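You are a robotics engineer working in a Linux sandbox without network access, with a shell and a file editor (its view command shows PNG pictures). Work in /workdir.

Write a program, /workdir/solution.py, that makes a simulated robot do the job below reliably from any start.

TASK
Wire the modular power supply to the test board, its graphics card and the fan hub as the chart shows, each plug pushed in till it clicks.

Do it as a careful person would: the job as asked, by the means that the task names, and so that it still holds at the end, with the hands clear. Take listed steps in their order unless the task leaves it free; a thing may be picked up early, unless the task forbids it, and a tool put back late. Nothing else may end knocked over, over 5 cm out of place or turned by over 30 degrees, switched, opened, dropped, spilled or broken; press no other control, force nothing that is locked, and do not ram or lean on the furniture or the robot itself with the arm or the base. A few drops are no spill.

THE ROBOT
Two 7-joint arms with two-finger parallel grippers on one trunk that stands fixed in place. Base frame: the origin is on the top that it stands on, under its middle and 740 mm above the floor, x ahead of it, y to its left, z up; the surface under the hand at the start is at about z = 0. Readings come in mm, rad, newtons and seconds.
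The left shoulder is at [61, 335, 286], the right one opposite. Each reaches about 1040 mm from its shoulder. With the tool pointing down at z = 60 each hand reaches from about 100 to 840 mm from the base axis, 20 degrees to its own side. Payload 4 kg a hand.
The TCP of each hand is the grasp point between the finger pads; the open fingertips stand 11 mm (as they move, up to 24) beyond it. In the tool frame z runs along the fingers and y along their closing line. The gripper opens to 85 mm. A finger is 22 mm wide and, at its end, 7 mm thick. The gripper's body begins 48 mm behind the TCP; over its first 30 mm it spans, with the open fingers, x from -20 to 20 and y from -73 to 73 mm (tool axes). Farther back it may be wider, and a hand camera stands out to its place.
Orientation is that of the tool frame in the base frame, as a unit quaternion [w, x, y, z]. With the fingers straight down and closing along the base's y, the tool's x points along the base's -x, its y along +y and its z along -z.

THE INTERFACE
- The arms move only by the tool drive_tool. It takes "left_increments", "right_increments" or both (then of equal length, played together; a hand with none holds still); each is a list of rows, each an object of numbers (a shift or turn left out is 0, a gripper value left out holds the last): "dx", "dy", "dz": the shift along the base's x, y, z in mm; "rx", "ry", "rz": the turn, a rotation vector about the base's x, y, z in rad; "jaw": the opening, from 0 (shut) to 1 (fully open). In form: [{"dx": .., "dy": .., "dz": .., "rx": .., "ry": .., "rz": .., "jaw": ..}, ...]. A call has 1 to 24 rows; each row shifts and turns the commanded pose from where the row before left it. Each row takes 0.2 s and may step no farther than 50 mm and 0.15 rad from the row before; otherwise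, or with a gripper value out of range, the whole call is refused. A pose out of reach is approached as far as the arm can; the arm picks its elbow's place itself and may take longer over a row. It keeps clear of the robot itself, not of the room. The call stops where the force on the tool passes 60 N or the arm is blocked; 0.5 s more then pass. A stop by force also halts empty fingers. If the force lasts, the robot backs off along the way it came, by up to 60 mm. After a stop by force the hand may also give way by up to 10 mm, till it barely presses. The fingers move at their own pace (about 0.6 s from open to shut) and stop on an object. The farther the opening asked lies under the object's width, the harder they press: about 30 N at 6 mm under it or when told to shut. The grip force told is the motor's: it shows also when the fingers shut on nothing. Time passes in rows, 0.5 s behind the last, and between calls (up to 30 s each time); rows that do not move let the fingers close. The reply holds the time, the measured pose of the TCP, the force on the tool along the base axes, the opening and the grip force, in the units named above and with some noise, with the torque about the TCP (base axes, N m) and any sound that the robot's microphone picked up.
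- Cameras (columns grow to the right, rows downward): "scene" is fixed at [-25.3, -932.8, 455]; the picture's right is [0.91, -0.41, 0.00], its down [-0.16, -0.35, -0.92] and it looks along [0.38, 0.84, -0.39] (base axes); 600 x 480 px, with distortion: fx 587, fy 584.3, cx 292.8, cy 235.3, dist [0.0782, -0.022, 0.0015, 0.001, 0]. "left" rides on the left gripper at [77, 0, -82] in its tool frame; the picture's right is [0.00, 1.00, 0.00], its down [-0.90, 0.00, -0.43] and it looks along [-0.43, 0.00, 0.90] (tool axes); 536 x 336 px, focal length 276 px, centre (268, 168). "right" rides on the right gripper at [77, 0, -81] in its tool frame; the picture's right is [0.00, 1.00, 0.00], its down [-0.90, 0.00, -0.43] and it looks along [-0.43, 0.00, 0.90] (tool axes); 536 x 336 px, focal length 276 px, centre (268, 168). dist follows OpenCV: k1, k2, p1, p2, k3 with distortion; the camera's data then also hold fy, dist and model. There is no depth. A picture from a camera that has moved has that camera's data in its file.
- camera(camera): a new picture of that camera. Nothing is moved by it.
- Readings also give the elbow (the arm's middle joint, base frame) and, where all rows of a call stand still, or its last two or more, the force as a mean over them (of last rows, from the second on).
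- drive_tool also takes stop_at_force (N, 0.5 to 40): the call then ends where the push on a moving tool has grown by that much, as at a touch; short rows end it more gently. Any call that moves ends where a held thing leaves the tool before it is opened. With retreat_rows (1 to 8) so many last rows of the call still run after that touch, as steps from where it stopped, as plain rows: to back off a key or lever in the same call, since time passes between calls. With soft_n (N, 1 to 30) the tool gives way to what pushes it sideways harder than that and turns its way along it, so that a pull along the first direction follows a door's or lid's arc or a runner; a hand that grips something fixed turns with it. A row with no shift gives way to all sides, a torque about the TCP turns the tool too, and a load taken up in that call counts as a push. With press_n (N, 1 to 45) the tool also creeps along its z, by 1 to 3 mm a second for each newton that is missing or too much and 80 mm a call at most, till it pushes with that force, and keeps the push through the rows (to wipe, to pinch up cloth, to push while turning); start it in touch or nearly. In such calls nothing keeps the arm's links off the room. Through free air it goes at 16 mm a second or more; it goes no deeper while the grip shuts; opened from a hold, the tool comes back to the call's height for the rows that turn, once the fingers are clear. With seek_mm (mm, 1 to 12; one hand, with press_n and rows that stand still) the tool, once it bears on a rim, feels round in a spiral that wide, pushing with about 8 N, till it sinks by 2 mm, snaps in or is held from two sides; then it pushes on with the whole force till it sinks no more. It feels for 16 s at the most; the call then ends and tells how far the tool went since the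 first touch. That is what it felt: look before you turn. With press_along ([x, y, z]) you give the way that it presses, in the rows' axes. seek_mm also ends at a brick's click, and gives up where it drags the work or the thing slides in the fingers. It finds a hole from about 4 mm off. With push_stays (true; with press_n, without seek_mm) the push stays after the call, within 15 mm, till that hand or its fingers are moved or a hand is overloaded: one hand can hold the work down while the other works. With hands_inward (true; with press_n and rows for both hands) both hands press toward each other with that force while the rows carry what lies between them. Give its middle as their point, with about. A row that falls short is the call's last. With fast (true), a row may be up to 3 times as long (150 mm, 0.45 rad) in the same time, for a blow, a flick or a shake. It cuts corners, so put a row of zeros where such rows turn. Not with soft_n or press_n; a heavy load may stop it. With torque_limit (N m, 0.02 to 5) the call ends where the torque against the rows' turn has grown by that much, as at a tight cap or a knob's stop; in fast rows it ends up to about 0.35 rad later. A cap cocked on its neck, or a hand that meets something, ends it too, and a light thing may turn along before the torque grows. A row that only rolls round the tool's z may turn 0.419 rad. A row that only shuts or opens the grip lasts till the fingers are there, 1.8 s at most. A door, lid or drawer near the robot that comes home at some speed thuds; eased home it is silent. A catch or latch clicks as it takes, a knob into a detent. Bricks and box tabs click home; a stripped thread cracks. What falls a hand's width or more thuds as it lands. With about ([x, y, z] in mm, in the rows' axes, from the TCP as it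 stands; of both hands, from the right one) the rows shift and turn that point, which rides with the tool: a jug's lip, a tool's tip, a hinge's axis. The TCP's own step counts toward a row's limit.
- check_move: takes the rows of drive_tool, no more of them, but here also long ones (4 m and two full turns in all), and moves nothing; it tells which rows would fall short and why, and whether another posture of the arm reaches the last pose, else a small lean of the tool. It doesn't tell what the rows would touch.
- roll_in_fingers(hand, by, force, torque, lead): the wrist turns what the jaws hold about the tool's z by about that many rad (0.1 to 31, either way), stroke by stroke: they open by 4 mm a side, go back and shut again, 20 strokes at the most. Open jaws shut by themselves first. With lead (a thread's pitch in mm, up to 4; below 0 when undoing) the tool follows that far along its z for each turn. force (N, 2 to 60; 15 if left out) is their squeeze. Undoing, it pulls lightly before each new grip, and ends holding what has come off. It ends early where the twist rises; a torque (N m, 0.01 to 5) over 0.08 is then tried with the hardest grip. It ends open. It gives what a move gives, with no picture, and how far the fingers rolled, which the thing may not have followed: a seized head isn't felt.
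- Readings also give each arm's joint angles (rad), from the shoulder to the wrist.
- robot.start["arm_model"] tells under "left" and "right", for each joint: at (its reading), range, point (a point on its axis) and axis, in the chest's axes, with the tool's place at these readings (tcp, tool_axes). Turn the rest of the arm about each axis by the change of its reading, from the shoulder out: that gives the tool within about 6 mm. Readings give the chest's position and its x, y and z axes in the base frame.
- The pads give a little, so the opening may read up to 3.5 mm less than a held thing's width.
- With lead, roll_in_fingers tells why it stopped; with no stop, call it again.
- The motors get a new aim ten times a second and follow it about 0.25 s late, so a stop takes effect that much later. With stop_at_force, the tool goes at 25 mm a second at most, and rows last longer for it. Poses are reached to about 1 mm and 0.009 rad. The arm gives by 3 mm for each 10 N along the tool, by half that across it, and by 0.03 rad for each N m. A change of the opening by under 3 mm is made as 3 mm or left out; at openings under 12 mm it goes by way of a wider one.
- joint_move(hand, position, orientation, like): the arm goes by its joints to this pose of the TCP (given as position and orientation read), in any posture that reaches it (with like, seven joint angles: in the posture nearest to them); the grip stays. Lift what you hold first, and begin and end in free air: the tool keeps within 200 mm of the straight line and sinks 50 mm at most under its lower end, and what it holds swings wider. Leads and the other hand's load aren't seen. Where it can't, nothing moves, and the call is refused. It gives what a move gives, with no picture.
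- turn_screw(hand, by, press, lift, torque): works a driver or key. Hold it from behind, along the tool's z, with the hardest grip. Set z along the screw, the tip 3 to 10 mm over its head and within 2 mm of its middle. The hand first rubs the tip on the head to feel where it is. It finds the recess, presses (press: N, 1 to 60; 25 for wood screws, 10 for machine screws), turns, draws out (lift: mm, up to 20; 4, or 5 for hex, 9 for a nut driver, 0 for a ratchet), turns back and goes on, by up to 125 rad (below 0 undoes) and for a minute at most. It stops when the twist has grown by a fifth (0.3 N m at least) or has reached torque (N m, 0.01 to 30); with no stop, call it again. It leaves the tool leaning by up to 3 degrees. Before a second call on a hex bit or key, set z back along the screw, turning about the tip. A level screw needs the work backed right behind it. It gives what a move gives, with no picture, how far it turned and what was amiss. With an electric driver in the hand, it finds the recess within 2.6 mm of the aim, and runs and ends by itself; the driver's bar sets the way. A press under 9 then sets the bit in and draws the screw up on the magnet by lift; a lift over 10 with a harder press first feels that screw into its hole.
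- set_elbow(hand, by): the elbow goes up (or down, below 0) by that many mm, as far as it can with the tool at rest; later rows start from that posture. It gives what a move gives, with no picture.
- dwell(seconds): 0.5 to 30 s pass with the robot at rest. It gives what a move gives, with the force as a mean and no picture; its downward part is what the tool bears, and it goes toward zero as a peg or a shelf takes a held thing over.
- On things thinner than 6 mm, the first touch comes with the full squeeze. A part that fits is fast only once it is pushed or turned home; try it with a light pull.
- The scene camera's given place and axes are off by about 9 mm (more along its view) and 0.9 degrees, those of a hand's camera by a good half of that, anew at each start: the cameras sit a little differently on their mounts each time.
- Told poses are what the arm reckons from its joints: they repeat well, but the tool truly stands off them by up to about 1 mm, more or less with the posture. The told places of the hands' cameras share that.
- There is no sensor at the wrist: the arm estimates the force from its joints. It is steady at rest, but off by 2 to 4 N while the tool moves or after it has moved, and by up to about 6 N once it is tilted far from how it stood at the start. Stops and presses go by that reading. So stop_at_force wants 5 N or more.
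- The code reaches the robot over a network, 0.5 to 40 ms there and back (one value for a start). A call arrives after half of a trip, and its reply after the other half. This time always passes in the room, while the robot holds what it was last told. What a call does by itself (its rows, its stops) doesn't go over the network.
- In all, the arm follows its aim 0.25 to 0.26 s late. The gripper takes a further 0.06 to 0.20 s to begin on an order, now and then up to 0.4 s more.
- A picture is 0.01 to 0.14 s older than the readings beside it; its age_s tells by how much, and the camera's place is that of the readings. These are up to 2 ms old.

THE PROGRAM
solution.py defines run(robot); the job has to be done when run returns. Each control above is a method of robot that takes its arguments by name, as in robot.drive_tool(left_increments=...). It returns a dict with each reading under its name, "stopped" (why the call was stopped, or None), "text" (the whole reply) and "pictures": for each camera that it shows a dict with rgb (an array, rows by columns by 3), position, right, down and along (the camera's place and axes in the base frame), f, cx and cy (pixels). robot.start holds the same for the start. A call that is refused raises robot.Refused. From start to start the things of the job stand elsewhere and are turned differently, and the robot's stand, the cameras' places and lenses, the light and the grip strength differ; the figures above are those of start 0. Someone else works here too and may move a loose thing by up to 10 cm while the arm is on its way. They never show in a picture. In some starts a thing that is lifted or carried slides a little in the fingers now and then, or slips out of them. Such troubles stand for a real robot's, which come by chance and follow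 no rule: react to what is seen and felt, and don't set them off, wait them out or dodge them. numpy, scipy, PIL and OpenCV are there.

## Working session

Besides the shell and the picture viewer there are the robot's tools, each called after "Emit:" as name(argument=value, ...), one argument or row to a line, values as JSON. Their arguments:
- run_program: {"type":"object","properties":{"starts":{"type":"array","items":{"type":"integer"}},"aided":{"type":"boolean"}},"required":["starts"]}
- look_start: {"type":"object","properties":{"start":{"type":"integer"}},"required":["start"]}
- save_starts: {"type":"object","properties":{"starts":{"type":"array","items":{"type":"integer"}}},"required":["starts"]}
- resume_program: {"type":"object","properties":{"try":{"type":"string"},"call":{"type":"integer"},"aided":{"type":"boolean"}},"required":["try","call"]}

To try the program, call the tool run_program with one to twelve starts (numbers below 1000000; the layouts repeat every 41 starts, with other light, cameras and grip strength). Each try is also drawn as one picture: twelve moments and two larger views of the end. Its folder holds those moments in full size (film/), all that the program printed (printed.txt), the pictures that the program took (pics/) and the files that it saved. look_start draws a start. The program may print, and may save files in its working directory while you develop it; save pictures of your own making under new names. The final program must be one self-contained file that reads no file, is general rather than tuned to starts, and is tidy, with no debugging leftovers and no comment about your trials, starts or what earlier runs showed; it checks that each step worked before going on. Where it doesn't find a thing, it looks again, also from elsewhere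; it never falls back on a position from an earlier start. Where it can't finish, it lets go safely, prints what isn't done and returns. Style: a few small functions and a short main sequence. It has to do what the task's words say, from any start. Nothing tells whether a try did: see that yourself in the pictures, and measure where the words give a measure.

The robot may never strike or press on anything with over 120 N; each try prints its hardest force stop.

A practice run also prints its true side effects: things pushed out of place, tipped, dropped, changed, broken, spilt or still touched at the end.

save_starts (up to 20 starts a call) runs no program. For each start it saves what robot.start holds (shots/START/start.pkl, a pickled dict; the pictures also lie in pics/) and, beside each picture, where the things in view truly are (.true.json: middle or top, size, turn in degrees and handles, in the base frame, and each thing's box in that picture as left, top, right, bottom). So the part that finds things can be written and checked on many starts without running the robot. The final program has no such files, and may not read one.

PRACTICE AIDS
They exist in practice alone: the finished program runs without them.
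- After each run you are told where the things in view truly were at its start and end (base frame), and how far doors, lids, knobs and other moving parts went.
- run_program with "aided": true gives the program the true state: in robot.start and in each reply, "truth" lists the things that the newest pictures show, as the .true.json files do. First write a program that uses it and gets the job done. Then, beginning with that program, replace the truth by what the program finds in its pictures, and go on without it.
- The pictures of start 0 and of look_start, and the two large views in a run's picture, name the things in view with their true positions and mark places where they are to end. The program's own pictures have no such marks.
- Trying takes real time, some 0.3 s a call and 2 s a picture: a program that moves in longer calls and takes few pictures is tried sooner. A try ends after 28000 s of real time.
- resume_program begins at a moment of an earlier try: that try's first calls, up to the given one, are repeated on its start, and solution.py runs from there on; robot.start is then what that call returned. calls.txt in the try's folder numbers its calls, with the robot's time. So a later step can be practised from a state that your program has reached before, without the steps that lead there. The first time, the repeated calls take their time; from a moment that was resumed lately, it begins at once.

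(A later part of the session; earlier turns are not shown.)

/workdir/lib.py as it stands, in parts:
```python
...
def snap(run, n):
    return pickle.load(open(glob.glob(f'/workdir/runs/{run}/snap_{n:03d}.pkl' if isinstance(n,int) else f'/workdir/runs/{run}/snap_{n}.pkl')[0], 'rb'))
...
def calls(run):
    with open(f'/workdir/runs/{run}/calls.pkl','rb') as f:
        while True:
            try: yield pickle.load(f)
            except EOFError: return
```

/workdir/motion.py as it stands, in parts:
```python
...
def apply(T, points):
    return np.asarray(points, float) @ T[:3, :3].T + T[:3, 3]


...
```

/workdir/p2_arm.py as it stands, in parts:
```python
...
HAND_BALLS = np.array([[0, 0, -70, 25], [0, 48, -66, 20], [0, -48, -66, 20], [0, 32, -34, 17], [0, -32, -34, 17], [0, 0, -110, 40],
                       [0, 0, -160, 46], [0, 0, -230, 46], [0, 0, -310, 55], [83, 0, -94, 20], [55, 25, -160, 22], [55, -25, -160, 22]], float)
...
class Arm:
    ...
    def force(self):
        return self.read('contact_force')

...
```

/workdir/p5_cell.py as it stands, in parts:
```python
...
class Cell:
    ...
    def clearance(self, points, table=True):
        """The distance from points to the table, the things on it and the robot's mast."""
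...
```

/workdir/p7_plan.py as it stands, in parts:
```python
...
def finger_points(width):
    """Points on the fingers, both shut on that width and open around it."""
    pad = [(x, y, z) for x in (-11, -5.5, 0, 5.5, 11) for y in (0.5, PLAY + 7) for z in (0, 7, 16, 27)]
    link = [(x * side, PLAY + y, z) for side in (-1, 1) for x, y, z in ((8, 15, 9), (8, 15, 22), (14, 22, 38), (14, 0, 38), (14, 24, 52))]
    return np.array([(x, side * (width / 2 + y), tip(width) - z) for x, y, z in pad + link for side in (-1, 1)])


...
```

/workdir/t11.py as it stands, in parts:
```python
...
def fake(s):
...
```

```bash
cd /workdir; cat p8_act.py
```

```text
# ---------------------------------------------------------------- handling plugs

WIRING = (('black', 'power supply'), ('black', 'test board'), ('blue', 'power supply'), ('blue', 'fan hub'),
          ('white', 'test board'), ('white', 'power supply'), ('red', 'test board'), ('red', 'power supply'))
ATTEMPTS = 12
SQUARE, ASKEW = np.array([[2.5, 0.7, 2.5, 1, 8, 1], [2.5, 1, 2.5, 8, 8, 8]])
HOPS = [(0, 0), (0, 1.8), (0, -1.8), (0, 3.6), (0, -3.6)] + [(y, z) for z in (0, 1.8, -1.8) for y in (2, -2)] + [(0, 5.4), (0, -5.4)]


def depth(job, P):
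    """How far a plug's nose reaches past the socket's rim."""
    return (inv(job.socket) @ P)[0, 3] + 9.5


def close_on(arm, grip, plug, held):
    """Shuts the jaws on a plug or its lead. They bring it to the pose `held`, unless they catch it by its edges."""
    extra = arm.jaws(grip.width - 12) - grip.width
    if not -4 - 3 * (grip.kind == 'flat') < extra < 4.5:
        arm.jaws(grip.width + 2 * PLAY)
        raise Trouble('the jaws missed the plug')
    doubt = ASKEW if extra > 0.9 else SQUARE
    arm.grip = Record(pose=inv(plug if doubt is ASKEW else held) @ arm.tool, width=arm.width, kind=grip.kind, doubt=doubt)


def release(arm):
    arm.jaws(arm.grip.width + 2 * PLAY)
    arm.grip = None


def check_hold(arm):
    if arm.width < max(arm.grip.width - 4.5, 1):
        raise Trouble('the plug slipped out of the fingers')


def gauge(job, arm, views, wider=1):
    """Corrects the grip by how the plug is seen to sit in the fingers."""
    check_hold(arm)
    arm.grip.pose = inv(refit(job.colour, views, arm.plug, wider * arm.grip.doubt)) @ arm.tool


def slip_in(arm, grip, held):
    """Comes at a lying plug from before its nose, parting the leads beside it with the fingers. Tells whether the hand got there."""
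    rear = apply(grip.pose, [(x, 0, tip(grip.width) - z) for x in span(11) for z in (0, 16)])[:, 0].min()
    before = held @ ahead(14 - rear)
    if grip.kind == 'lead' or abs(held[2, 0]) > 0.3 or grip_costs(arm.cell, [grip], before, -1)[0] >= BLOCKED:
        return False
    tool = before @ grip.pose @ back(tip(0) - tip(grip.width) + 0.5)
    arm.shift(poised(held @ grip.pose, 25))
    arm.jaws(2)
    arm.shift(poised(tool, 22))
    if not arm.ease(tool):
        return False
    arm.jaws(grip.width + 2 * PLAY)
    return arm.ease(held @ grip.pose)


def unplug(job, arm):
    """Draws the plug straight out of its socket, if the jaws hold it squarely."""
    if arm.width > WIDTH[job.colour] + 2.5 or arm.shift(pose(-26 * job.socket[:3, 0]) @ arm.tool, 2, 40)['stopped']:
        release(arm)
        raise Trouble('the plug could not be drawn out')
    check_hold(arm)
    arm.cell.sounds[-1] = ''  # This plug was meant to come out.


def pick(cell, job, finds):
    """Takes the first of the plugs found that a hand can get at, off the table or out of the socket. Returns the arm that holds it."""
    choice = next(filter(None, (plan_pick(cell, job, plugs, views) for plugs, views in finds)), None)
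    if choice is None:
        job.vain_searches += 1
        raise Trouble('no loose plug was found that a hand can get at')
    arm, grip, job.near, job.hinge = choice.arm, choice.grip, choice.plug[:3, 3], apply(choice.plug, [-100, 0, 0])
    print(' pick', choice.use, arm.name, grip.kind, grip.lean, round(grip.pose[0, 3]), six(choice.plug), round(choice.total))  # dbg
    job.tried.append((grip.kind, choice.held @ grip.pose))
    arm.other.retire()
    arm.jaws(grip.width + 2 * PLAY)
    arm.reach(poised(choice.held @ grip.pose, 60), choice.postures[0])
    arm.shift(poised(choice.held @ grip.pose, 25))
    seen = refit(job.colour, views := [arm.see()], choice.plug, [0.8, 0.8, 0.4, 2, 2, 2])
    if np.dot(quality(PLUGS[job.colour], views, seen), [4, 1]) < -0.05:
        raise Trouble('the plug is no longer there')
    plug, held = (pose(change(choice.plug, seen)[0]) @ P for P in (choice.plug, choice.held))
    arm.shift(poised(held @ grip.pose, 15))
    if not (arm.ease(held @ grip.pose) or slip_in(arm, grip, held)):
        raise Trouble('something is in the way of the fingers')
    close_on(arm, grip, plug, held)
    if at_socket(job, plug):
        unplug(job, arm)
    else:
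        arm.shift(raised(arm.tool, 50 if grip.kind == 'lead' else 25), 10)
    check_hold(arm)
    return arm


def hand_over(job, giver):
    """Passes the plug to the other hand and returns that arm."""
    taker, plan = giver.other, plan_handover(job, giver, giver.grip, giver.plug, giver.joints, 150)
    if plan.cost >= BLOCKED:
        raise Trouble('the plug must be taken anew')
    print(' handover', round(plan.cost), six(plan.place))  # dbg
    giver.follow(*route(giver.cell, giver.plug, plan.place) @ giver.grip.pose)
    check_hold(giver)
    taker.jaws(WIDTH[job.colour] + 3 * PLAY)
    taker.reach(standoff(plan.tool), plan.posture)
    for gap in (25, 12):
        gauge(job, giver, [giver.see(), taker.see()])
        take, P = choose_take(job, giver), giver.plug
        taker.shift(P @ take.pose @ back(gap))
    print('  take', take.lean, take.pose[:3, 0].round(1), round(take.front), hands_apart(giver.grip, [take]).round(1))  # dbg
    away = P @ ahead(12) @ giver.grip.pose @ back(20)
    if not taker.ease(P @ take.pose):
        raise Trouble('something is in the way of the fingers')
    close_on(taker, take, P, P)
    release(giver)
    giver.shift(away)
    giver.withdraw()
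    giver.retire()
    check_hold(taker)
    return taker


def bring(job, arm):
    """Carries the held plug before its socket."""
    _, *way, last = approach(arm.cell, arm.plug, job.socket) @ arm.grip.pose
    arm.follow(*way, then=[last])


def line_up(job, arm, helped):
    """Measures how the held plug stands to the socket; if `helped` or in doubt, also from the side with the other hand's camera."""
    socket, views, expected = job.socket, [arm.see()], arm.plug
    side = socket[:3, 1] * np.sign(socket[:3, 1] @ (arm.other.shoulder - socket[:3, 3]))
    if helped:
        with suppress(Trouble):
            views.append(arm.other.look(apply(socket, [(-38, 0, 0), (-26, 0, 0), (-10, 0, 0), (-1, 0, 0)]), 185, side + 0.2 * socket[:3, 2] + [0, 0, 0.35]))
    sockets = [locate_socket(job, arm, view) for view in views]
    job.socket = sockets[0]
    print('  sockets', *[six(inv(arm.cell.socket(job)) @ T)[:3] for T in sockets])  # dbg
    views = [view.among(arm.cell.known(), job.socket @ inv(T)) for view, T in zip(views, sockets)]
    gauge(job, arm, views, 1 + helped / 2)
    note('ready', job.colour, arm.plug)  # dbg
    surprise = norm(apply(arm.plug, CORNERS[job.colour]) - apply(expected, CORNERS[job.colour]), axis=1).max()
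    if not helped and (surprise > 3.2 or np.dot(quality(PLUGS[job.colour], views, arm.plug), [1, 0.3]) < 0.19):
        print('  doubt', round(surprise, 1))  # dbg
        arm.grip.pose = inv(expected) @ arm.tool
        line_up(job, arm, True)
    elif grip_costs(arm.cell, [arm.grip], job.socket @ ahead(-3), -5)[0] >= BLOCKED:
        raise Trouble('the plug has turned in the fingers')


def unload(arm, idle):
    """Gives way until the hand bears no more than `idle`."""
    for _ in range(8):
        if norm(arm.force - idle) < 4:
            break
        arm.jog(0.4 * (arm.force - idle), 1)


def clicked(job, arm):
    return arm.cell.heard('snap', job.since) > 0


def press(job, arm, forces, travel=8, **options):
    """Pushes towards the socket with one force after the other, until the click is heard or the hand has gone too far."""
    start = arm.tool
    for force in forces:
        if not clicked(job, arm) and norm(change(start, arm.tool)[0]) < travel:
            arm.drive([{}] * 7, press_n=force, press_along=job.socket[:3, 0].tolist(), **options)


def aim(job, arm, deep, y=0, z=0):
    """The tool's pose that puts the plug's nose so deep into the socket, at an offset across it."""
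    return job.socket @ pose([deep - 9.5, y, z]) @ arm.grip.pose


def back_off(job, arm, deep):
    """Draws the plug straight back till its nose is less deep than that. The arm first gives up the push that is in it."""
    for _ in range(3):
        if depth(job, arm.plug) > deep:
            arm.shift(pose((deep - 7 - depth(job, arm.plug)) * job.socket[:3, 0]) @ arm.tool)


def feel_rim(job, arm, y):
    """The depth at which the plug meets the socket's rim, at an offset across it."""
    back_off(job, arm, -7)
    arm.shift(aim(job, arm, -9, y))
    arm.shift(aim(job, arm, 8, y), 1.5, 6)
    press(job, arm, [12])
    print(' rim', round(depth(job, arm.plug), 1))  # dbg
    return depth(job, arm.plug)


def enter(job, arm):
    """Feels for the socket's mouth at small offsets. Returns the tool's pose from which the plug's nose went in, or None."""
    rim = feel_rim(job, arm, 4.2)
    if abs(rim) > 2.8 and not clicked(job, arm):
        rim = min(rim, feel_rim(job, arm, -4.2), key=abs)
    for y, z in HOPS * int(abs(rim) < 8):
        check_hold(arm)
        if clicked(job, arm):
            break
        back_off(job, arm, rim - 1.5)
        for _ in range(2):
            arm.shift(aim(job, arm, rim - 2.5, y, z))
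        entry = arm.tool
        press(job, arm, [12])
        print(' hop', y, z, round(depth(job, arm.plug) - rim, 1), (inv(job.socket) @ arm.plug)[1:3, 3].round(1))  # dbg
        if 1.3 < depth(job, arm.plug) - rim < 7.5:
            press(job, arm, [20], soft_n=3)
            if depth(job, arm.plug) - rim > 3.3:
                return entry
    return arm.tool if clicked(job, arm) else None


def push_home(job, arm, entry):
    """Pushes harder. Where that tilts the plug, so that the hand drifts from where it entered, the plug is steered straight again."""
    axis, _, across = job.socket[:3, :3].T
    deep, drift = depth(job, arm.plug), lambda: change(entry, arm.tool)[0] @ across
    press(job, arm, [26], soft_n=3)
    tilt = np.sign(drift()) * (abs(drift()) > 2)
    for force in (26, 26, 26, 31) if tilt else [31]:
        if clicked(job, arm) or depth(job, arm.plug) > deep + 6:
            break
        if tilt * drift() > 0:
            print(' steer', round(drift(), 1))  # dbg
            arm.jog(-3 * tilt * across, 6, press_n=5, press_along=axis.tolist())
        press(job, arm, [force])


def is_caught(job, arm):
    """Whether the plug's nose sticks in the socket, so that the hand cannot follow a nudge to either side."""
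    check_hold(arm)
    places = []
    for nudge_by in (4, -8, 4):
        arm.jog(nudge_by * job.socket[:3, 1], 3)
        places.append(arm.tool[:3, 3] @ job.socket[:3, 1])
    print(' caught', round(np.ptp(places), 1))  # dbg
    return np.ptp(places) < 4.2


def push_from_behind(job, arm):
    """Pushes a plug that sticks in its socket home, with the corners of the fingers against the middle of its back."""
    held, wide, rear = inv(job.socket) @ arm.tool, arm.grip.width, np.clip(depth(job, arm.plug), 3, 6) - 22.7
    width, lean = max(wide - 16, WIRE[job.colour] + 2), np.degrees(np.arctan2(held[0, 2], -held[2, 2]))
    tool = leaning(np.clip((lean + 90) % 360 - 90, 10, 170)) @ (HALF_TURN if held[1, 1] > 0 else pose())
    tool = pose([0, 0, 2 * np.sign(tool[2, 2])]) @ tool @ pose([-11 * np.sign(tool[0, 0]), 0, -tip(width)])
    release(arm)
    arm.shift(job.socket @ ahead(rear - 8) @ tool)
    arm.jaws(width)
    idle = arm.force
    arm.shift(job.socket @ ahead(rear - 5) @ tool)
    arm.shift(job.socket @ ahead(-11) @ tool, 1.5, 6)
    d = [(inv(job.socket) @ arm.tool @ inv(tool))[0, 3] + 22.7]  # dbg
    press(job, arm, (20, 27, 33, 39, 45, 45), 14, soft_n=3)
    print(' wedge', np.round(d + [(inv(job.socket) @ arm.tool @ inv(tool))[0, 3] + 22.7], 1), arm.cell.heard('snap', job.since))  # dbg
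    unload(arm, idle)
    arm.jaws(wide + 2 * PLAY)


def insert(job, arm):
    """Finds the socket's mouth with the held plug and pushes the plug in till it clicks."""
    job.since = len(arm.cell.sounds)
    for tries in range(3):
        line_up(job, arm, helped=tries > 0)
        idle = arm.force
        if (entry := enter(job, arm)) is not None:
            push_home(job, arm, entry)
            print(' depth', round(depth(job, arm.plug), 1), clicked(job, arm))  # dbg
            unload(arm, idle)
            likely_in = job.socket[2, 0] > -0.5 and norm(change(entry, aim(job, arm, 0))[0] @ job.socket[:3, 1:3]) < 3
            if clicked(job, arm) or (likely_in or tries == 2) and is_caught(job, arm):
                break
        back_off(job, arm, -13)
        arm.shift(aim(job, arm, -20))
    else:
        raise Trouble('the plug did not find the socket')
    if clicked(job, arm):
        release(arm)
    else:
        press(job, arm, [15])
        unload(arm, idle)
        arm.other.retire()
        push_from_behind(job, arm)
    if not clicked(job, arm):
        raise Trouble('the plug did not click')


def lay_down(job, arm):
    """Sets the held plug down on a free place or, if there is no way to one, on whatever is under it."""
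    for _ in range(3):
        job.near = arm.plug[:3, 3]
        check_hold(arm)
        with suppress(Trouble):
            if at_socket(job, arm.plug):
                back_off(job, arm, -13)
            *way, last = plan_lay_down(job, arm)
            arm.follow(*way)
            break
    else:
        last = raised(arm.tool, 12 - arm.plug[2, 3])
    job.near = arm.plug[:3, 3]
    job.laid.append(job.near)
    print(' laid', six(last @ inv(arm.grip.pose)))  # dbg
    arm.shift(last, 3, 8)


def free_hands(cell, job):
    """Lays down what the hands still hold and brings the arms to their waiting places, the idle one first."""
    for arm in sorted(cell.arms, key=lambda arm: (arm.grip is not None, -arm.width)):
        if arm.grip:
            with suppress(Trouble):
                lay_down(job, arm)
        for attempt in range(3):
            with suppress(Trouble):
                if arm.grip:
                    release(arm)
                if attempt or arm.room(apply(arm.tool, arm.fingers)).min() < 45 or arm.width < 10:
                    arm.jaws(max(arm.width, 25))
                    arm.withdraw()
                arm.retire()
                break


def prepare(cell, job):
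    """Looks at the job's socket and works out the grips that suit it."""
    job.views = measure_fixture(cell, job)
    job.socket = cell.socket(job)
    job.anchor = next((T for (_, colour), (T, _) in cell.seated.items() if colour == job.colour), None)
    job.takes, job.arms = socket_grips(cell, job), cell.arms


def connect(cell, job):
    """One attempt to put a plug of the job's lead into the job's socket."""
    prepare(cell, job)
    stuck, job.since = plug_in_socket(job, job.views) if job.since else None, 0
    if job.anchor is not None and job.attempts == 1:
        job.near = (job.home + job.anchor[:3, 3]) / 2 * [1, 1, 0]
    arm = pick(cell, job, find_plugs(cell, job) if stuck is None else [([stuck], job.views)])
    if plan_direct(job, arm, arm.grip, arm.plug, arm.joints) >= BLOCKED:
        arm = hand_over(job, arm)
    bring(job, arm)
    insert(job, arm)
    cell.seated[job.fixture, job.colour] = cell.socket(job), plug_parts(job.colour)
    print(f'ok {job.colour[:3]}-{job.fixture[0]}')  # dbg


def lift_clear(cell, job):
    """Unplugs the job's plug and lifts its whole lead over to the free table, to bring the other plug within reach."""
    seat = cell.seated.pop((job.fixture, job.colour))
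    try:
        prepare(cell, job)
        seated, arm = [([job.socket], job.views)], cell.take_turn(job.home)
        job.views, job.arms = [arm.look(job.home, 370, UP)], [arm]
        pick(cell, job, seated)
    except Trouble:
        cell.seated[job.fixture, job.colour] = seat
        raise
    top, aside = plan_lift(job, arm)
    if arm.shift(top, force=12)['stopped']:
        raise Trouble('the lead is caught')
    arm.follow(aside)
    job.hinge = arm.plug[:3, 3]


def has_come_out(cell, job):
    """Whether two looks agree that the job's plug is not home in its socket."""
    with suppress(Trouble):
        for _ in range(2):
            print(' CHECK', job.colour, job.fixture)  # dbg
            views = measure_fixture(cell, job, 1.1)
            job.socket = cell.socket(job)
            if (P := plug_in_socket(job, views)) is not None and depth(job, P) > 7.4:
                return False
        return True


def check_seats(cell, jobs, count):
    """Looks at the jobs' plugs in turn, till so many are found that have come out of their sockets."""
    for job in jobs:
        if count > 0 and (seat := cell.seated.pop((job.fixture, job.colour), None)):
            if has_come_out(cell, job):
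                print(f'the {job.colour} plug came out of the {job.fixture}')
                count, job.near = count - 1, job.socket[:3, 3]
            else:
                cell.seated[job.fixture, job.colour] = seat


def attempt(cell, step, job, jobs):
    """Tries a step, clears the hands, and looks for any plug that was heard coming out meanwhile."""
    since, job.attempts = len(cell.sounds), job.attempts + 1
    print(' JOB', job.colour, job.fixture, job.attempts - 1, step.__name__)  # dbg
    try:
        step(cell, job)
    except Trouble as trouble:
        print(f'{job.colour} plug, {job.fixture}: {trouble}')
    free_hands(cell, job)
    nearest = sorted(jobs, key=lambda other: (other.colour != job.colour, other is not job, other.fixture != job.fixture))
    check_seats(cell, nearest, cell.heard('pop', since))


def work_on(cell, job, jobs):
    """Tries a job once. A lead that is wired is looked over; one whose loose end keeps failing is laid out anew."""
    mate = next(other for other in jobs if other.colour == job.colour and other is not job)
    attempt(cell, connect, job, jobs)
    job.failures += not cell.done(job)
    if cell.done(job) and cell.done(mate) and not job.checked:
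        job.checked = True
        check_seats(cell, [job, mate], 2)
        free_hands(cell, job)
    elif cell.done(mate) and not cell.done(job) and job.failures + 2 * job.vain_searches >= 6 and max(job.attempts, mate.attempts) < ATTEMPTS - 2:
        attempt(cell, lift_clear, mate, jobs)
        if not cell.done(mate):
            job.failures, job.vain_searches, job.near = 0, 0, mate.near


def run(robot):
    cell, jobs = Cell(robot), []
    for colour, fixture in WIRING:
        home = np.array([330., 300 if colour in ('white', 'red') else -300, 0])
        jobs.append(Record(colour=colour, fixture=fixture, home=home, near=home, tried=[], laid=[], attempts=0, failures=0, vain_searches=0, since=0, checked=False))
    try:
        survey(cell)
        while due := [job for job in jobs if not cell.done(job) and job.attempts < ATTEMPTS]:
            work_on(cell, max(due, key=lambda job: job.since), jobs)
    except Trouble as trouble:
        print(trouble)
    for job in jobs:
        if not cell.done(job):
            print(f'Not done: the {job.colour} plug is not in the {job.fixture}.')
```

```bash
cd /workdir; cat dbg.py mk.sh lib.py; for f in lg2.sh f.sh at.sh ls1.sh mkx.py x4.py t38.py t11.py; do echo "== $f"; cat $f; done
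```

```text
import re, pickle, time, traceback, warnings
warnings.filterwarnings('ignore')
class Logger:
    """development wrapper: logs each call, saves pictures with readings and truth"""
    def __init__(self, robot):
        self.r, self.start, self.Refused, self.last, self.n, self.k = robot, robot.start, robot.Refused, robot.start, 0, 0
        self.truth = robot.start.get('truth'); self.alltruth = {}; self.cell = None; self.notes = []
    def refresh(self, cam):
        self.camera(camera=cam); return ''
    def record(self, name, kw, r):
        slim = lambda r: r and {k: v for k, v in r.items() if k not in ('pictures', 'arm_model', 'truth')}
        with open('calls.pkl', 'ab') as f: pickle.dump((self.k, name, kw, slim(self.last), slim(r)), f)
    def state(self):
        c = self.cell
        return c and dict(things=dict(c.things), seated=dict(c.seated), keep_out=list(c.keep_out), lens={a.name: a.lens for a in c.arms}, tint={a.name: a.tint for a in c.arms}, rest={a.name: a.rest for a in c.arms}, grip={a.name: a.grip for a in c.arms}, call=self.k)
    def __getattr__(self, name):
        def f(**kw):
            self.k += 1
            try:
                r = getattr(self.r, name)(**kw)
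            except self.r.Refused as e:
                self.record(name, kw, None); print(f'    #{self.k} REFUSED', name, str(e)[:300]); raise
            if name != 'camera': self.record(name, kw, r)
            if name == 'camera':
                pickle.dump(dict(cam=kw['camera'], pic=r['pictures'][kw['camera']], reading={k: v for k, v in self.last.items() if k not in ('pictures', 'arm_model')}, truth=r.get('truth'), state=self.state()), open(f'snap_{self.n:03d}.pkl', 'wb'))
                self.truth = r.get('truth')
                for nm in {t['name'] for t in self.truth or []}: self.alltruth[nm] = [t for t in self.truth if t['name'] == nm]
                print(f'    #{self.k} snap {self.n} {kw["camera"]}'); self.n += 1
                return r
            self.last = r
            h = kw.get('hand') or ('left' if 'left_increments' in kw else 'right')
            opts = {k: (np.round(v, 2).tolist() if k == 'press_along' else v) for k, v in kw.items() if k not in ('hand', 'position', 'orientation', 'like') and not k.endswith('increments')}
            extra = {k: v for k, v in r.items() if not k.startswith(('left', 'right', 'chest', 'stop', 'hardest')) and k not in ('t', 'text', 'pictures', 'truth')}
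            if name == 'joint_move':
                print(f'    #{self.k} jm', h[0], r['t'], r[h + '_position'], 'e', round(float(norm(np.subtract(r[h + '_position'], kw['position']))), 1), 'q', np.round(r[h + '_joint angles'], 1).tolist(), 'dq', round(float(np.abs(np.subtract(r[h + '_joint angles'], kw['like'])).max()), 2), 'F', r[h + '_contact_force'], 'w', r[h + '_width'], (r['stopped'] or '')[:200], extra or '')
            else:
                print(f'    #{self.k} dr', h[0], r['t'], r[h + '_position'], 'F', r[h + '_contact_force'], 'T', r[h + '_ft_torque'], 'w', r[h + '_width'], r[h + '_gripper_force'], opts or '', (r['stopped'] or '')[:110], extra or '')
            return r
        return f

def six(T): return np.r_[T[:3, 3], np.degrees(Rot.from_matrix(T[:3, :3]).as_rotvec())].round(1)
np.set_printoptions(suppress=True, precision=2, linewidth=200, legacy='1.25')
def note(what, colour, P, *more):
    ts = [t for t in LOG.truth or [] if t['name'].startswith(colour) and 'plug' in t['name']]
    c = apply(P, [-8.8, 0, 1.8]); txt = ''
    if ts:
        t = min(ts, key=lambda t: norm(c - t['centre']))
        txt = f"| truth-est {((t['centre'] - c) @ P[:3, :3]).round(1)} yaw {t['yaw'] + 90} tilt {t['tilt']} z {t['foot_top_z']}"
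    ypr = Rot.from_matrix(P[:3, :3]).as_euler('ZYX', degrees=True).round().astype(int)
    print(' ', what, colour, P[:3, 3].round(1), ypr, *more, txt)
    LOG.notes.append((LOG.n - 1, what, colour, P)); pickle.dump(LOG.notes, open('notes.pkl', 'wb'))
_init = Cell.__init__
def _hook(self, robot):
    _init(self, robot); robot.cell = self
Cell.__init__ = _hook
def restore(robot, state):
    robot.start.setdefault('pictures', {}).update({n: dict(position=[0, 0, 0], right=[1, 0, 0], down=[0, 1, 0], along=[0, 0, 1]) for n in ('left', 'right')})
    cell = Cell(robot); cell.things, cell.seated, cell.keep_out = dict(state['things']), dict(state['seated']), list(state['keep_out'])
    for a in cell.arms:
        a.lens, a.tint, a.rest, a.grip = state['lens'][a.name], state['tint'][a.name], state.get('rest', {}).get(a.name, a.joints), state.get('grip', {}).get(a.name)
    return cell
_attempt = attempt
def attempt(cell, step, job, jobs):
    if job.attempts >= 9: raise Trouble('abort')
    _attempt(cell, step, job, jobs)
_run = run
def run(robot):
    global LOG
    import sys
    out = sys.stdout
    sys.stdout = open('log.txt', 'w', buffering=1)
    LOG = Logger(robot)
    try:
        _run(LOG)
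    except Exception:
        print(traceback.format_exc())
    sys.stdout.close(); sys.stdout = out
    text = open('log.txt').read()
    print(text.count('\nok '), 'ok;', text.count("'pop"), 'pops;', '; '.join(re.sub(r'^(...)\w* plug, (.).*?: (the )?', r'\1-\2:', l)[:36] for l in text.split('\n') if l and not l.startswith((' ', 'ok', 'bench', 'Not')))[-300:])
#!/bin/bash
cat "$@" > solution.py
import pickle, glob, time, sys
for _p in ('p1_head.py','p2_arm.py','p3_vision.py','p4_things.py','p5_cell.py','p6_plugs.py','p7_plan.py','p8_act.py'):
    try: exec(open('/workdir/'+_p).read())
    except FileNotFoundError: pass
from mont import mont
np.set_printoptions(suppress=True, precision=2, linewidth=200)
def snap(run, n):
    return pickle.load(open(glob.glob(f'/workdir/runs/{run}/snap_{n:03d}.pkl' if isinstance(n,int) else f'/workdir/runs/{run}/snap_{n}.pkl')[0], 'rb'))
def tool_of(s, cam=None):
    cam=cam or s['cam']; r=s['reading']
    return pose(r[cam+'_position'], Rot.from_quat(np.roll(r[cam+'_orientation'],-1)).as_matrix())
def six(T): return np.r_[T[:3,3], np.degrees(Rot.from_matrix(T[:3,:3]).as_rotvec())]
def project(view,P):
    q=apply(inv(view.camera),np.atleast_2d(P)); return q[:,:2]/q[:,2:]*view.focus+view.centre
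def draw(view, items, centre=None, half=60, s=4, gamma=0.7, hw=None):
    """items: (shape, T[, colour])"""
    c=project(view, centre)[0] if centre is not None else np.array(view.centre)
    hw=hw or half
    M=np.array([[s,0,(hw-c[0])*s],[0,s,(half-c[1])*s]],float)
    im=cv2.warpAffine(view.picture['rgb'],M,(int(2*hw*s),int(2*half*s)),flags=cv2.INTER_CUBIC)
    im=(255*(im/255.)**gamma).astype(np.uint8)
    for it in items:
        sh,T=it[:2]; col=it[2] if len(it)>2 else (0,255,0)
        f=sh.facing(apply(inv(T),view.camera[:3,3])[None])[0]
        m=(f>0.02)&(sh.areas==0)
        for p in project(view,apply(T,sh.points[m])):
            q=(M@np.r_[p,1]).round().astype(int)
            if abs(q).max()<1e4: cv2.circle(im,tuple(int(k) for k in q),1,col,-1)
    return im
ST=[0,3,5,9,12,14,17,20,21,25,26,38]
def calib(snaps):
    views=[View(s['pic'],inv(tool_of(s))@told(s['pic']),(0,0)) for s in snaps]
    w=snaps[0]['reading'][snaps[0]['cam']+'_width']
    seeds=nudge(random.normal(size=(400,6))*[4,4,6,0,0,0],np.zeros(3))
    P,W=fit(Shape(pads(w),2.),views,seeds,[1,1,1,.2,.2,.2],fading(1.5,24),straying(np.eye(4),[6,6,6,.4,.4,.4]))
    return inv(views[0].camera)@inv(P[0])@views[0].camera
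def truth_pose(t):
    R=turn('z',t['yaw']+90); return pose(np.array(t['centre'])+R@[9,0,-2],R)
def mkview(s,M,tint,known=()):
    return View(s['pic'],told(s['pic'])@M,tint,[(tool_of(s,c),hand_parts(s['reading'][c+'_width'])) for c in ('left','right')]+list(known))
def snaps(run):
    return [pickle.load(open(f,'rb')) for f in sorted(glob.glob(f'/workdir/runs/{run}/snap_[0-9]*.pkl'))]
def tags(run):
    d={}
    for l in open(f'/workdir/runs/{run}/log.txt'):
        if l.startswith(' TAG'): d.setdefault(l.split()[1],[]).append(int(l.split()[2]))
    return d
RUNS=["014_start3","015_start9","015_start12","015_start17","015_start25"]
def tune(parts, obs, step=1., rng=2., rounds=2, skip=(), sym=()):
    """obs: list of (view, T). coordinate search on the bounds of each box"""
    def score(ps):
        sh=Shape(ps,step); return sum(v.score(sh,T[None,None],0.15)[0].item() for v,T in obs)
    for r in range(rounds):
        for i,p in enumerate(parts):
            for side in ('low','high'):
                for k in range(3):
                    if (i,side,k) in skip: continue
                    a=getattr(p,side); x0=a[k]; ds=np.linspace(-rng,rng,9)/(1+r*1.5); sc=[]
                    for d in ds:
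                        a[k]=x0+d; sc.append(score(parts) if (p.high>p.low).all() else -1e9)
                    a[k]=x0+ds[np.argmax(np.array(sc)-1e-3*abs(ds)*sc[4])]
    for p in parts: print(p.colour,np.c_[p.low,p.high].round(1).tolist())
class FakeCell(Cell):
    def __init__(self, things): self.things=things
def rview(s, state=None):
    st=state or s['state']; T=tool_of(s)
    return View(s['pic'],T@st['lens'][s['cam']],st['tint'][s['cam']],[t for n,t in st['things'].items() if n not in('unseen','walls')]+list(st.get('seated',{}).values())+[(tool_of(s,c),hand_parts(s['reading'][c+'_width'])) for c in ('left','right')])
def note(*a): pass
six=lambda T: np.r_[T[:3,3], np.degrees(Rot.from_matrix(T[:3,:3]).as_rotvec())]
def calls(run):
    with open(f'/workdir/runs/{run}/calls.pkl','rb') as f:
        while True:
            try: yield pickle.load(f)
            except EOFError: return
== lg2.sh
#!/bin/bash
grep -E '^ (pick|depth|laid|JOB|handover|hop|wedge|rim|caught)|^  (ready|in sock)|^[a-zA-Z]|'"'pop" runs/$1/log.txt | sed -E 's/^  ready [a-z]+ \[[^]]*\] \[[^]]*\] +\| truth-est/  rdy/; s/ z \[.*//; s/^ +(#[0-9]+).*pop.*/ POP\1/; s/ +/ /g; s/pick ([a-z]+) ([a-z])[a-z]+ ([a-z]+ -?[0-9]+) -?[0-9]+ \[.*\]/\1 \2 \3/; s/(handover [0-9]+) .*/\1/; s/ hop [-0-9.]+ [-0-9.]+ ([-0-9.]+) \[.*/~\1/; s/ yaw / y/; s/ tilt / t/; s/\.0 t/ t/; s/^(...)[a-z]* plug, (.)[a-z ]*: (the )?/XX \1-\2 /; s/ in socket\? ([-0-9.]+) \[ *([-0-9.]+).*/ in?\1,\2/; s/laid \[ *([-0-9]+)[.0-9]* ([-0-9]+).*/laid \1 \2/; s/True/T/; s/False/F/; s/depth /d/' | awk '/^ JOB/{printf "\n"; next} /^~/{printf "%s", $0; next} {printf " |%s", substr($0,1,60)}' | sed 's/| /|/g; s/\[ /[/g'; echo
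== f.sh
#!/bin/bash
# f.sh RUN pattern before after [width]
L=runs/$1/log.txt; n=$(grep -n -m1 -- "$2" $L | cut -d: -f1); sed -n "$((n-$3)),$((n+$4))p" $L | sed -E "s/ T \[[^]]*\]//; s/, /,/g; s/'head pan[^]]*\],?//; s/ q \[[^]]*\]//; s/,'press_along': \[[^]]*\]//; s/stopped in row ([0-9]+) \((left|right) hand\): /STOP\1 /; s/the force on the tool changed by as much as was asked[^{]*/touch/; s/stop_at_force/saf/; s/^ +//" | grep -v "^option" | cut -c1-${5:-160}
== at.sh
#!/bin/bash
# at.sh RUN "JOB text" from-pattern [to-pattern] [width]
awk -v j=" JOB $2" 'index($0,j)==1{f=1;next} /^ JOB/{f=0} f' runs/$1/log.txt | grep -v '^  option' | sed -n "/$3/,/${4:-NEVER}/p" | sed -E "s/, 'press_along': \[[^]]*\]//; s/stopped in row ([0-9]+) \((left|right) hand\): /STOP\1 /; s/the force on the tool changed by as much as was asked[^{]*/touch/; s/^ +//; s/, /,/g; s/ T \[[^]]*\]//; s/ q \[[^]]*\]//; s/'//g; s/ +/ /g; s/stop_at_force/saf/" | cut -c1-${5:-150}
== ls1.sh
#!/bin/bash
# ls1.sh RUN "JOB text" : snaps, spots and plugs of one attempt
awk -v j=" JOB $2" 'index($0,j)==1{f=1;next} /^ JOB/{f=0} f' runs/$1/log.txt | grep -E 'snap [0-9]|^  (spot|plug|option)|^ (pick|laid)|^[a-z]' | sed -E 's/^ +#[0-9]+ snap ([0-9]+) (.).*/s\1\2/; s/^  spot [a-z]+ (\[[^]]*\]).*/spot\1/; s/ z \[.*//' | tr '\n' ' ' | sed 's/  plug/\n plug/g; s/  option/\n opt/g; s/ pick/\n pick/' | sed -E 's/ +/ /g' | cut -c1-${3:-220}; echo
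== mkx.py
"""mkx.py RUN SNAP body.py -> xr.py : embeds the state of a snap"""
import sys,pickle,base64
s=pickle.load(open(f'runs/{sys.argv[1]}/snap_{int(sys.argv[2]):03d}.pkl','rb'))
open('xr.py','w').write(f"\nimport base64, pickle\nSTATE = pickle.loads(base64.b64decode({base64.b64encode(pickle.dumps(s['state']))!r}))\n"+open(sys.argv[3]).read())
== x4.py
def run(robot):
    cell = restore(robot, STATE)
    arm, eye = cell.left, cell.right
    arm.grip = None
    p = arm.tool[:3, 3]
    print('tool', six(arm.tool), arm.tool[:3, :3].round(2).tolist())
    for way in ((-1, -0.3, 0.6), (0.2, -1, 0.9)):
        with suppress(Trouble): eye.look(p + [0, 0, 30], 240, way)
    arm.see()
    arm.shift(arm.tool @ back(60), force=12)
    with suppress(Trouble): eye.look(p + [0, 0, 30], 240, (-1, -0.3, 0.6))
    print('jaws', arm.jaws(22))
    eye.see(); arm.see()
    arm.withdraw()
    eye.see()
    print(six(arm.tool))
== t38.py
from t11 import *
import io,contextlib
def cases(run):
    L=open(f'runs/{run}/log.txt').read().split('\n'); N=[k for k in pickle.load(open(f'runs/{run}/notes.pkl','rb')) if k[1]=='plug']; job=None
    for l in L:
        if l.startswith('    #') and ' snap ' in l: last=int(l.split()[2])
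        if l.startswith(' JOB'): job=l.split()
        if l.startswith(' pick') or 'no hand can' in l:
            Ps=[k[3] for k in N if k[0]==last]
            if Ps: yield job,last,Ps
def setup(run,job,last):
    c=fake(snap(run,last)); j=fakejob(c,job[1],' '.join(job[2:4])); return c,j,[rview(snap(run,n)) for n in (last-1,last)]
if __name__=='__main__':
  for run in sys.argv[2:]:
    for job,last,Ps in cases(run):
        if not ' '.join(job[1:]).startswith(sys.argv[1]): continue
        c,j,vs=setup(run,job,last); t=time.time(); buf=io.StringIO()
        try:
            with contextlib.redirect_stdout(buf): o=plan_pick(c,j,Ps,vs)
            print(run,job[1:],last,'->',o.use,o.arm.name,o.grip.kind,o.grip.lean,'cost',round(o.cost),round(o.effort),round(o.total),six(o.plug).round(),f'{time.time()-t:.0f}s',flush=True)
            if o.use=='table': print(buf.getvalue())
        except Trouble as e: print(run,job,e)
== t11.py
from lib import *
def fake(s):
    c=Cell.__new__(Cell); c.last=dict(s['reading']); st=s['state']; th=st['things']
    if 'seated' in st: c.things,c.seated,c.keep_out=dict(th),dict(st['seated']),list(st['keep_out'])
    else:
        c.things={k:v for k,v in th.items() if isinstance(k,str) and k!='walls'}; c.seated={k:v for k,v in th.items() if isinstance(k,tuple)}; c.keep_out=[th['walls']]
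        if len(c.seated)>=2: c.keep_out.append((th['power supply'][0],BLACK_LOOP))
    c.last['pictures']={n:dict(position=[0,0,0],right=[1,0,0],down=[0,1,0],along=[0,0,1]) for n in ('left','right')}
    c.left,c.right=c.arms=Arm(c,'left'),Arm(c,'right')
    for a in c.arms:
        a.lens=st['lens'][a.name]; a.tint=st['tint'][a.name]
        a.rest=st['rest'][a.name] if 'rest' in st else np.array([.8,-.3,.5,2,.1,1.4,2.7] if a.side>0 else [-1.4,.6,-2.3,2,.4,1.6,2.2])
    for a in c.arms:
        if 1: a.rest=min([a.plan([pose([250,y*a.side,400],turn('ZY',0,180))]) for y in ((430,400) if a.side>0 else (580,550))],key=lambda w:w[0])[1][0]
    return c
def fakejob(c,colour,fixture):
    j=Record(colour=colour,fixture=fixture,tried=[],attempts=1,vain_searches=0,since=0,home=np.array([330.,-300 if colour in('black','blue') else 300,0])); j.socket=c.socket(j)
    j.anchor=next((T for (_,k),(T,_) in c.seated.items() if k==colour),None); j.takes=socket_grips(c,j); j.arms=c.arms; return j
```

```bash
cd /workdir; cat st2.py; python3 st2.py 044 2>&1 | head -60; ls runs | grep ^044
```

```text
import sys,glob,re
# black-board attempts: pick, take, stops in withdraws
for run in sorted(sum((glob.glob(f'runs/{b}_*') for b in sys.argv[1:]),[])):
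    L=open(run+'/log.txt').read(); o=[]
    for blk in L.split('\n JOB ')[1:]:
        h=blk.split('\n')[0].split()
        stops=len(re.findall(r"'stop_at_force': 12\} stopped",blk))
        if (h[0]=='black' and h[1]=='test') or stops>2:
            p=re.search(r'\n pick (\w+) (\w)\w+ (\w+) (-?\d+)',blk); t=re.search(r'\n\w+ plug, [^:]*: (?:the )?(.*)',blk); k=re.search(r'\n  take (-?\d+) \[ *(\S+)',blk)
            o.append(f"{h[0][:3]}-{h[1][0]} {' '.join(p.groups()[1:]) if p else ''}{' >'+k.group(1)+('+' if k.group(2)[0]!='-' else '-') if k else ''}{' S'+str(stops) if stops else ''}{' '+t.group(1)[:9] if t else ''}")
    print(run[5:8],run[-3:],' | '.join(o))
044 251 bla-t r nose -10 >50+
044 255 bla-t r nose -50 >60+
044 265 bla-t r nose 0 something | bla-t r nose 10 >70+
044 268 bla-t  no loose  | bla-t r lead 0 plug must | bla-t l body 60 plug slip | bla-t r lead -15 plug must | bla-t r nose -30 something | bla-t l nose 150 >50+ S18 left arm  | bla-t  no loose  | bla-t  no loose  | bla-t  no loose 
044 270 bla-t r nose 10 something | bla-t r nose 10 something | bla-t l body 60 S17 | bla-t r flat -160 >60+ | red-p l nose 160 >10- S3
044 272 bla-t r nose 10 >70+ plug did  | bla-t r body 60
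044 275 bla-t r nose 0 something | bla-t r nose 10 >70+
044 276 bla-t r nose 0 >70+
044 277 bla-t r nose -10 >60+
044 278 bla-t r nose 0 >60+
044 279 bla-t r nose 0 >60+
044 282 bla-t r nose -50 >50+
044_start251
044_start255
044_start265
044_start268
044_start270
044_start272
044_start275
044_start276
044_start277
044_start278
044_start279
044_start282
```

```bash
cd /workdir; ./at.sh 044_start265 "black test board 0" "pick" "way of" 190 | head -40; cat t87.py ms.py
```

```text
pick handover right nose 0 13 [ 387.2 -285.9 5.4 -0.3 -1.6 -19.5] 77
#158 dr r 288.5 [418.2,-325.7,97.4] F [2.3,1.7,1.2] w 63.2 0.1 {head pan,tilt: [-0.079,1.168]}
#159 jm r 290.6 [431.9,-349.3,216.3] e 1.1 dq 0.04 F [1.2,0.7,-0.1] w 63.2 {head pan,tilt: [-0.079,1.168]}
#160 jm r 293.6 [424.4,-331.8,214.2] e 0.4 dq 0.03 F [2.6,-0.7,-1.8] w 63.2 {head pan,tilt: [-0.079,1.168]}
#161 jm r 295.8 [415.8,-316.8,214.8] e 0.4 dq 0.04 F [0.2,0.1,-1.4] w 63.2 {head pan,tilt: [-0.079,1.168]}
#162 jm r 298.1 [407.2,-302.2,219.0] e 0.6 dq 0.03 F [0.3,0.3,-0.9] w 63.2 {head pan,tilt: [-0.079,1.168]}
#163 jm r 300.3 [397.9,-289.5,225.2] e 0.4 dq 0.03 F [1.9,-0.1,0.4] w 63.2 {head pan,tilt: [-0.079,1.168]}
#164 jm r 302.0 [398.4,-290.0,82.3] e 0.4 dq 0.04 F [-0.6,-0.1,2.1] w 63.2 {head pan,tilt: [-0.079,1.168]}
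#165 dr r 303.9 [399.0,-290.3,48.0] F [-0.1,0.4,1.4] w 63.2 0.0 {saf: 20} {head pan,tilt: [-0.079,1.168]}
#166 snap 22 right
refit black [ 387.2 -285.6 5.4] [-20 2 0] [-0.1 0.3 0. 0.3 3.2 -0.2] 242 245 [0.33 0.46] | truth-est [ 1.4 -1. -0.4] yaw -19.0 tilt 87 z [0.0,15.0]
#167 dr r 305.6 [399.5,-290.0,41.6] F [-1.0,-1.4,9.4] w 63.5 0.9 {saf: 20} {head pan,tilt: [-0.079,1.168]}
#168 dr r 306.7 [399.7,-289.6,41.6] F [0.7,-0.2,1.7] w 63.5 0.5 {saf: 8} STOP3 touch{head pan,tilt: [-0.079,1.168]}
#169 dr r 307.9 [399.1,-289.8,41.9] F [0.6,0.2,3.0] w 63.2 0.0 {saf: 14} STOP3 touch{head pan,tilt: [-0.079,1.168]}
#170 dr r 308.6 [399.1,-289.7,46.9] F [0.9,1.1,-0.9] w 63.2 0.1 {saf: 20} {head pan,tilt: [-0.079,1.168]}
#171 dr r 310.0 [399.2,-289.1,47.2] F [-0.2,0.6,-0.5] w 2.8 0.1 {head pan,tilt: [-0.079,1.168]}
#172 dr r 311.1 [410.8,-294.7,48.6] F [0.8,0.1,-0.6] w 2.8 0.0 {saf: 20} {head pan,tilt: [-0.079,1.168]}
#173 dr r 313.3 [409.5,-293.2,26.8] F [-0.4,0.0,0.7] w 2.8 0.1 {saf: 8} {head pan,tilt: [-0.079,1.168]}
#174 dr r 314.4 [407.7,-298.7,26.2] F [-2.7,-10.3,-2.5] w 61.7 0.0 {head pan,tilt: [-0.079,1.168]}
#175 dr r 315.7 [407.3,-299.2,26.2] F [0.4,-2.3,-0.1] w 63.2 0.0 {saf: 8} STOP4 touch{head pan,tilt: [-0.079,1.168]}
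#176 dr r 317.4 [404.9,-298.1,25.8] F [0.6,-6.3,1.1] w 62.9 0.0 {saf: 14} STOP5 touch{head pan,tilt: [-0.079,1.168]}
black plug,test board: something is in the way of the fingers
exec(open('/workdir/lib.py').read())
# crops round a point: t87.py RUN "[snaps]" x,y,z half_mm cols
run,ns,p,half,cols=sys.argv[1],eval(sys.argv[2]),np.array(eval(sys.argv[3]),float),float(sys.argv[4]),int(sys.argv[5]); ims=[]
for n in ns:
    v=rview(snap(run,n)); z=apply(inv(v.camera),p)[2]; h=half*276/z
    im=draw(v,[],p,h,170/h,0.65); cv2.putText(im,str(n),(3,14),0,.5,(255,255,0),1); ims.append(im)
mont(ims,cols,'/workdir/v/a.png')
import sys
exec(open('/workdir/lib.py').read())
run=sys.argv[1]; ns=eval(sys.argv[2]); cols=int(sys.argv[3]); sc=float(sys.argv[4]) if len(sys.argv)>4 else 1
ims=[]
for n in ns:
    im=(255*(snap(run,n)['pic']['rgb']/255.)**0.75).astype(np.uint8); im=cv2.resize(im,None,fx=sc,fy=sc,interpolation=cv2.INTER_AREA)
    cv2.putText(im,str(n),(3,14),0,.5,(255,255,0),1); ims.append(im)
mont(ims,cols,'/workdir/v/a.png')
```

```bash
cd /workdir; grep -m3 -E "^bench|fixture" runs/044_start265/log.txt; python3 ms.py 044_start265 "[19,20,21,22]" 2 1; cat > t100.py <<'E'
from t11 import *
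run=sys.argv[1]; k0,k1=int(sys.argv[2]),int(sys.argv[3]); c=fake(snap(run,int(sys.argv[4])))
PSU=c.things['power supply'][0]
for k,name,kw,before,r in calls(run):
    if k0<=k<=k1 and r:
        c.last=dict(r); a=c.right; L=inv(PSU)@a.tool
        print(k,'tcp in psu',L[:3,3].round(1),'y axis',L[:3,1].round(2),'z',L[:3,2].round(2),'w',a.width,'F',(a.force@PSU[:3,:3]).round(1), 'balls',(c.clearance(apply(a.tool,HAND_BALLS[:,:3]))-HAND_BALLS[:,3]).round(0), 'fing',c.clearance(apply(a.tool,finger_points(a.width-14)),table=False).min().round(1))
E
python3 t100.py 044_start265 165 176 22
```

```text
bench [ 516.4 -193.4    0.     0.     0.     0.9] [0.31 0.52]
 fixture power supply [ 511.  -192.5    0.     0.     0.    -0.4] [-5.3  1.   0.   0.   0.  -1.3] [0.38 0.29]
 fixture test board [360.2  23.    0.    0.    0.   -0.3] [-1.6  3.5  0.   0.   0.  -1.2] [0.36 0.49]
165 tcp in psu [-111.3  -98.6   48. ] y axis [-0.33 -0.95 -0.01] z [ 0.03 -0.   -1.  ] w 63.2 F [-0.1  0.4  1.4] balls [ 35.  75.  20.  59.  13.  49.  87. 154. 224.  58. 119. 104.] fing 3.9
167 tcp in psu [-110.8  -98.3   41.6] y axis [-0.32 -0.95 -0.01] z [ 0.03  0.   -1.  ] w 63.5 F [-1.  -1.4  9.4] balls [ 31.  73.  16.  58.  10.  43.  82. 148. 217.  53. 113.  98.] fing 3.4
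168 tcp in psu [-110.6  -97.9   41.6] y axis [-0.32 -0.95 -0.01] z [ 0.03  0.   -1.  ] w 63.5 F [ 0.7 -0.2  1.7] balls [ 31.  73.  16.  58.  10.  43.  81. 148. 217.  53. 113.  98.] fing 2.9
169 tcp in psu [-111.2  -98.1   41.9] y axis [-0.33 -0.95 -0.01] z [ 0.03 -0.   -1.  ] w 63.2 F [0.6 0.2 3. ] balls [ 31.  73.  16.  58.  10.  44.  82. 148. 217.  53. 113.  98.] fing 3.4
170 tcp in psu [-111.2  -98.    46.9] y axis [-0.33 -0.95  0.01] z [ 0.02 -0.02 -1.  ] w 63.2 F [ 0.9  1.1 -0.9] balls [ 33.  74.  18.  58.  11.  47.  85. 152. 221.  56. 116. 102.] fing 3.0
171 tcp in psu [-111.1  -97.4   47.2] y axis [-0.33 -0.94  0.02] z [ 0.02 -0.03 -1.  ] w 2.8 F [-0.2  0.6 -0.5] balls [ 32.  73.  18.  57.  10.  46.  85. 152. 221.  55. 116. 102.] fing 20.2
172 tcp in psu [ -99.5 -102.9   48.6] y axis [-0.32 -0.95 -0.  ] z [ 0.02 -0.   -1.  ] w 2.8 F [ 0.8  0.1 -0.6] balls [ 29.  72.  14.  54.   3.  45.  85. 153. 222.  61. 121. 105.] fing 12.4
173 tcp in psu [-100.8 -101.4   26.8] y axis [-0.32 -0.95  0.  ] z [ 0.02 -0.01 -1.  ] w 2.8 F [-0.4 -0.   0.7] balls [ 18.  67.  -2.  44.   4.  27.  64. 131. 201.  45. 101.  83.] fing 12.3
174 tcp in psu [-102.6 -106.9   26.2] y axis [-0.33 -0.94  0.  ] z [ 0.03 -0.02 -1.  ] w 61.7 F [ -2.6 -10.3  -2.5] balls [ 23.  72.  -0.  43.   6.  30.  66. 132. 201.  50. 104.  84.] fing 2.1
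175 tcp in psu [-103.  -107.4   26.2] y axis [-0.35 -0.94 -0.  ] z [ 0.03 -0.01 -1.  ] w 63.2 F [ 0.4 -2.3 -0.1] balls [ 24.  72.  -0.  43.   6.  30.  66. 132. 201.  52. 105.  84.] fing 1.5
176 tcp in psu [-105.4 -106.4   25.8] y axis [-0.34 -0.94 -0.  ] z [ 0.03 -0.01 -1.  ] w 62.9 F [ 0.6 -6.3  1.1] balls [ 25.  72.   2.  43.   9.  31.  67. 133. 201.  50. 104.  84.] fing 4.3
```

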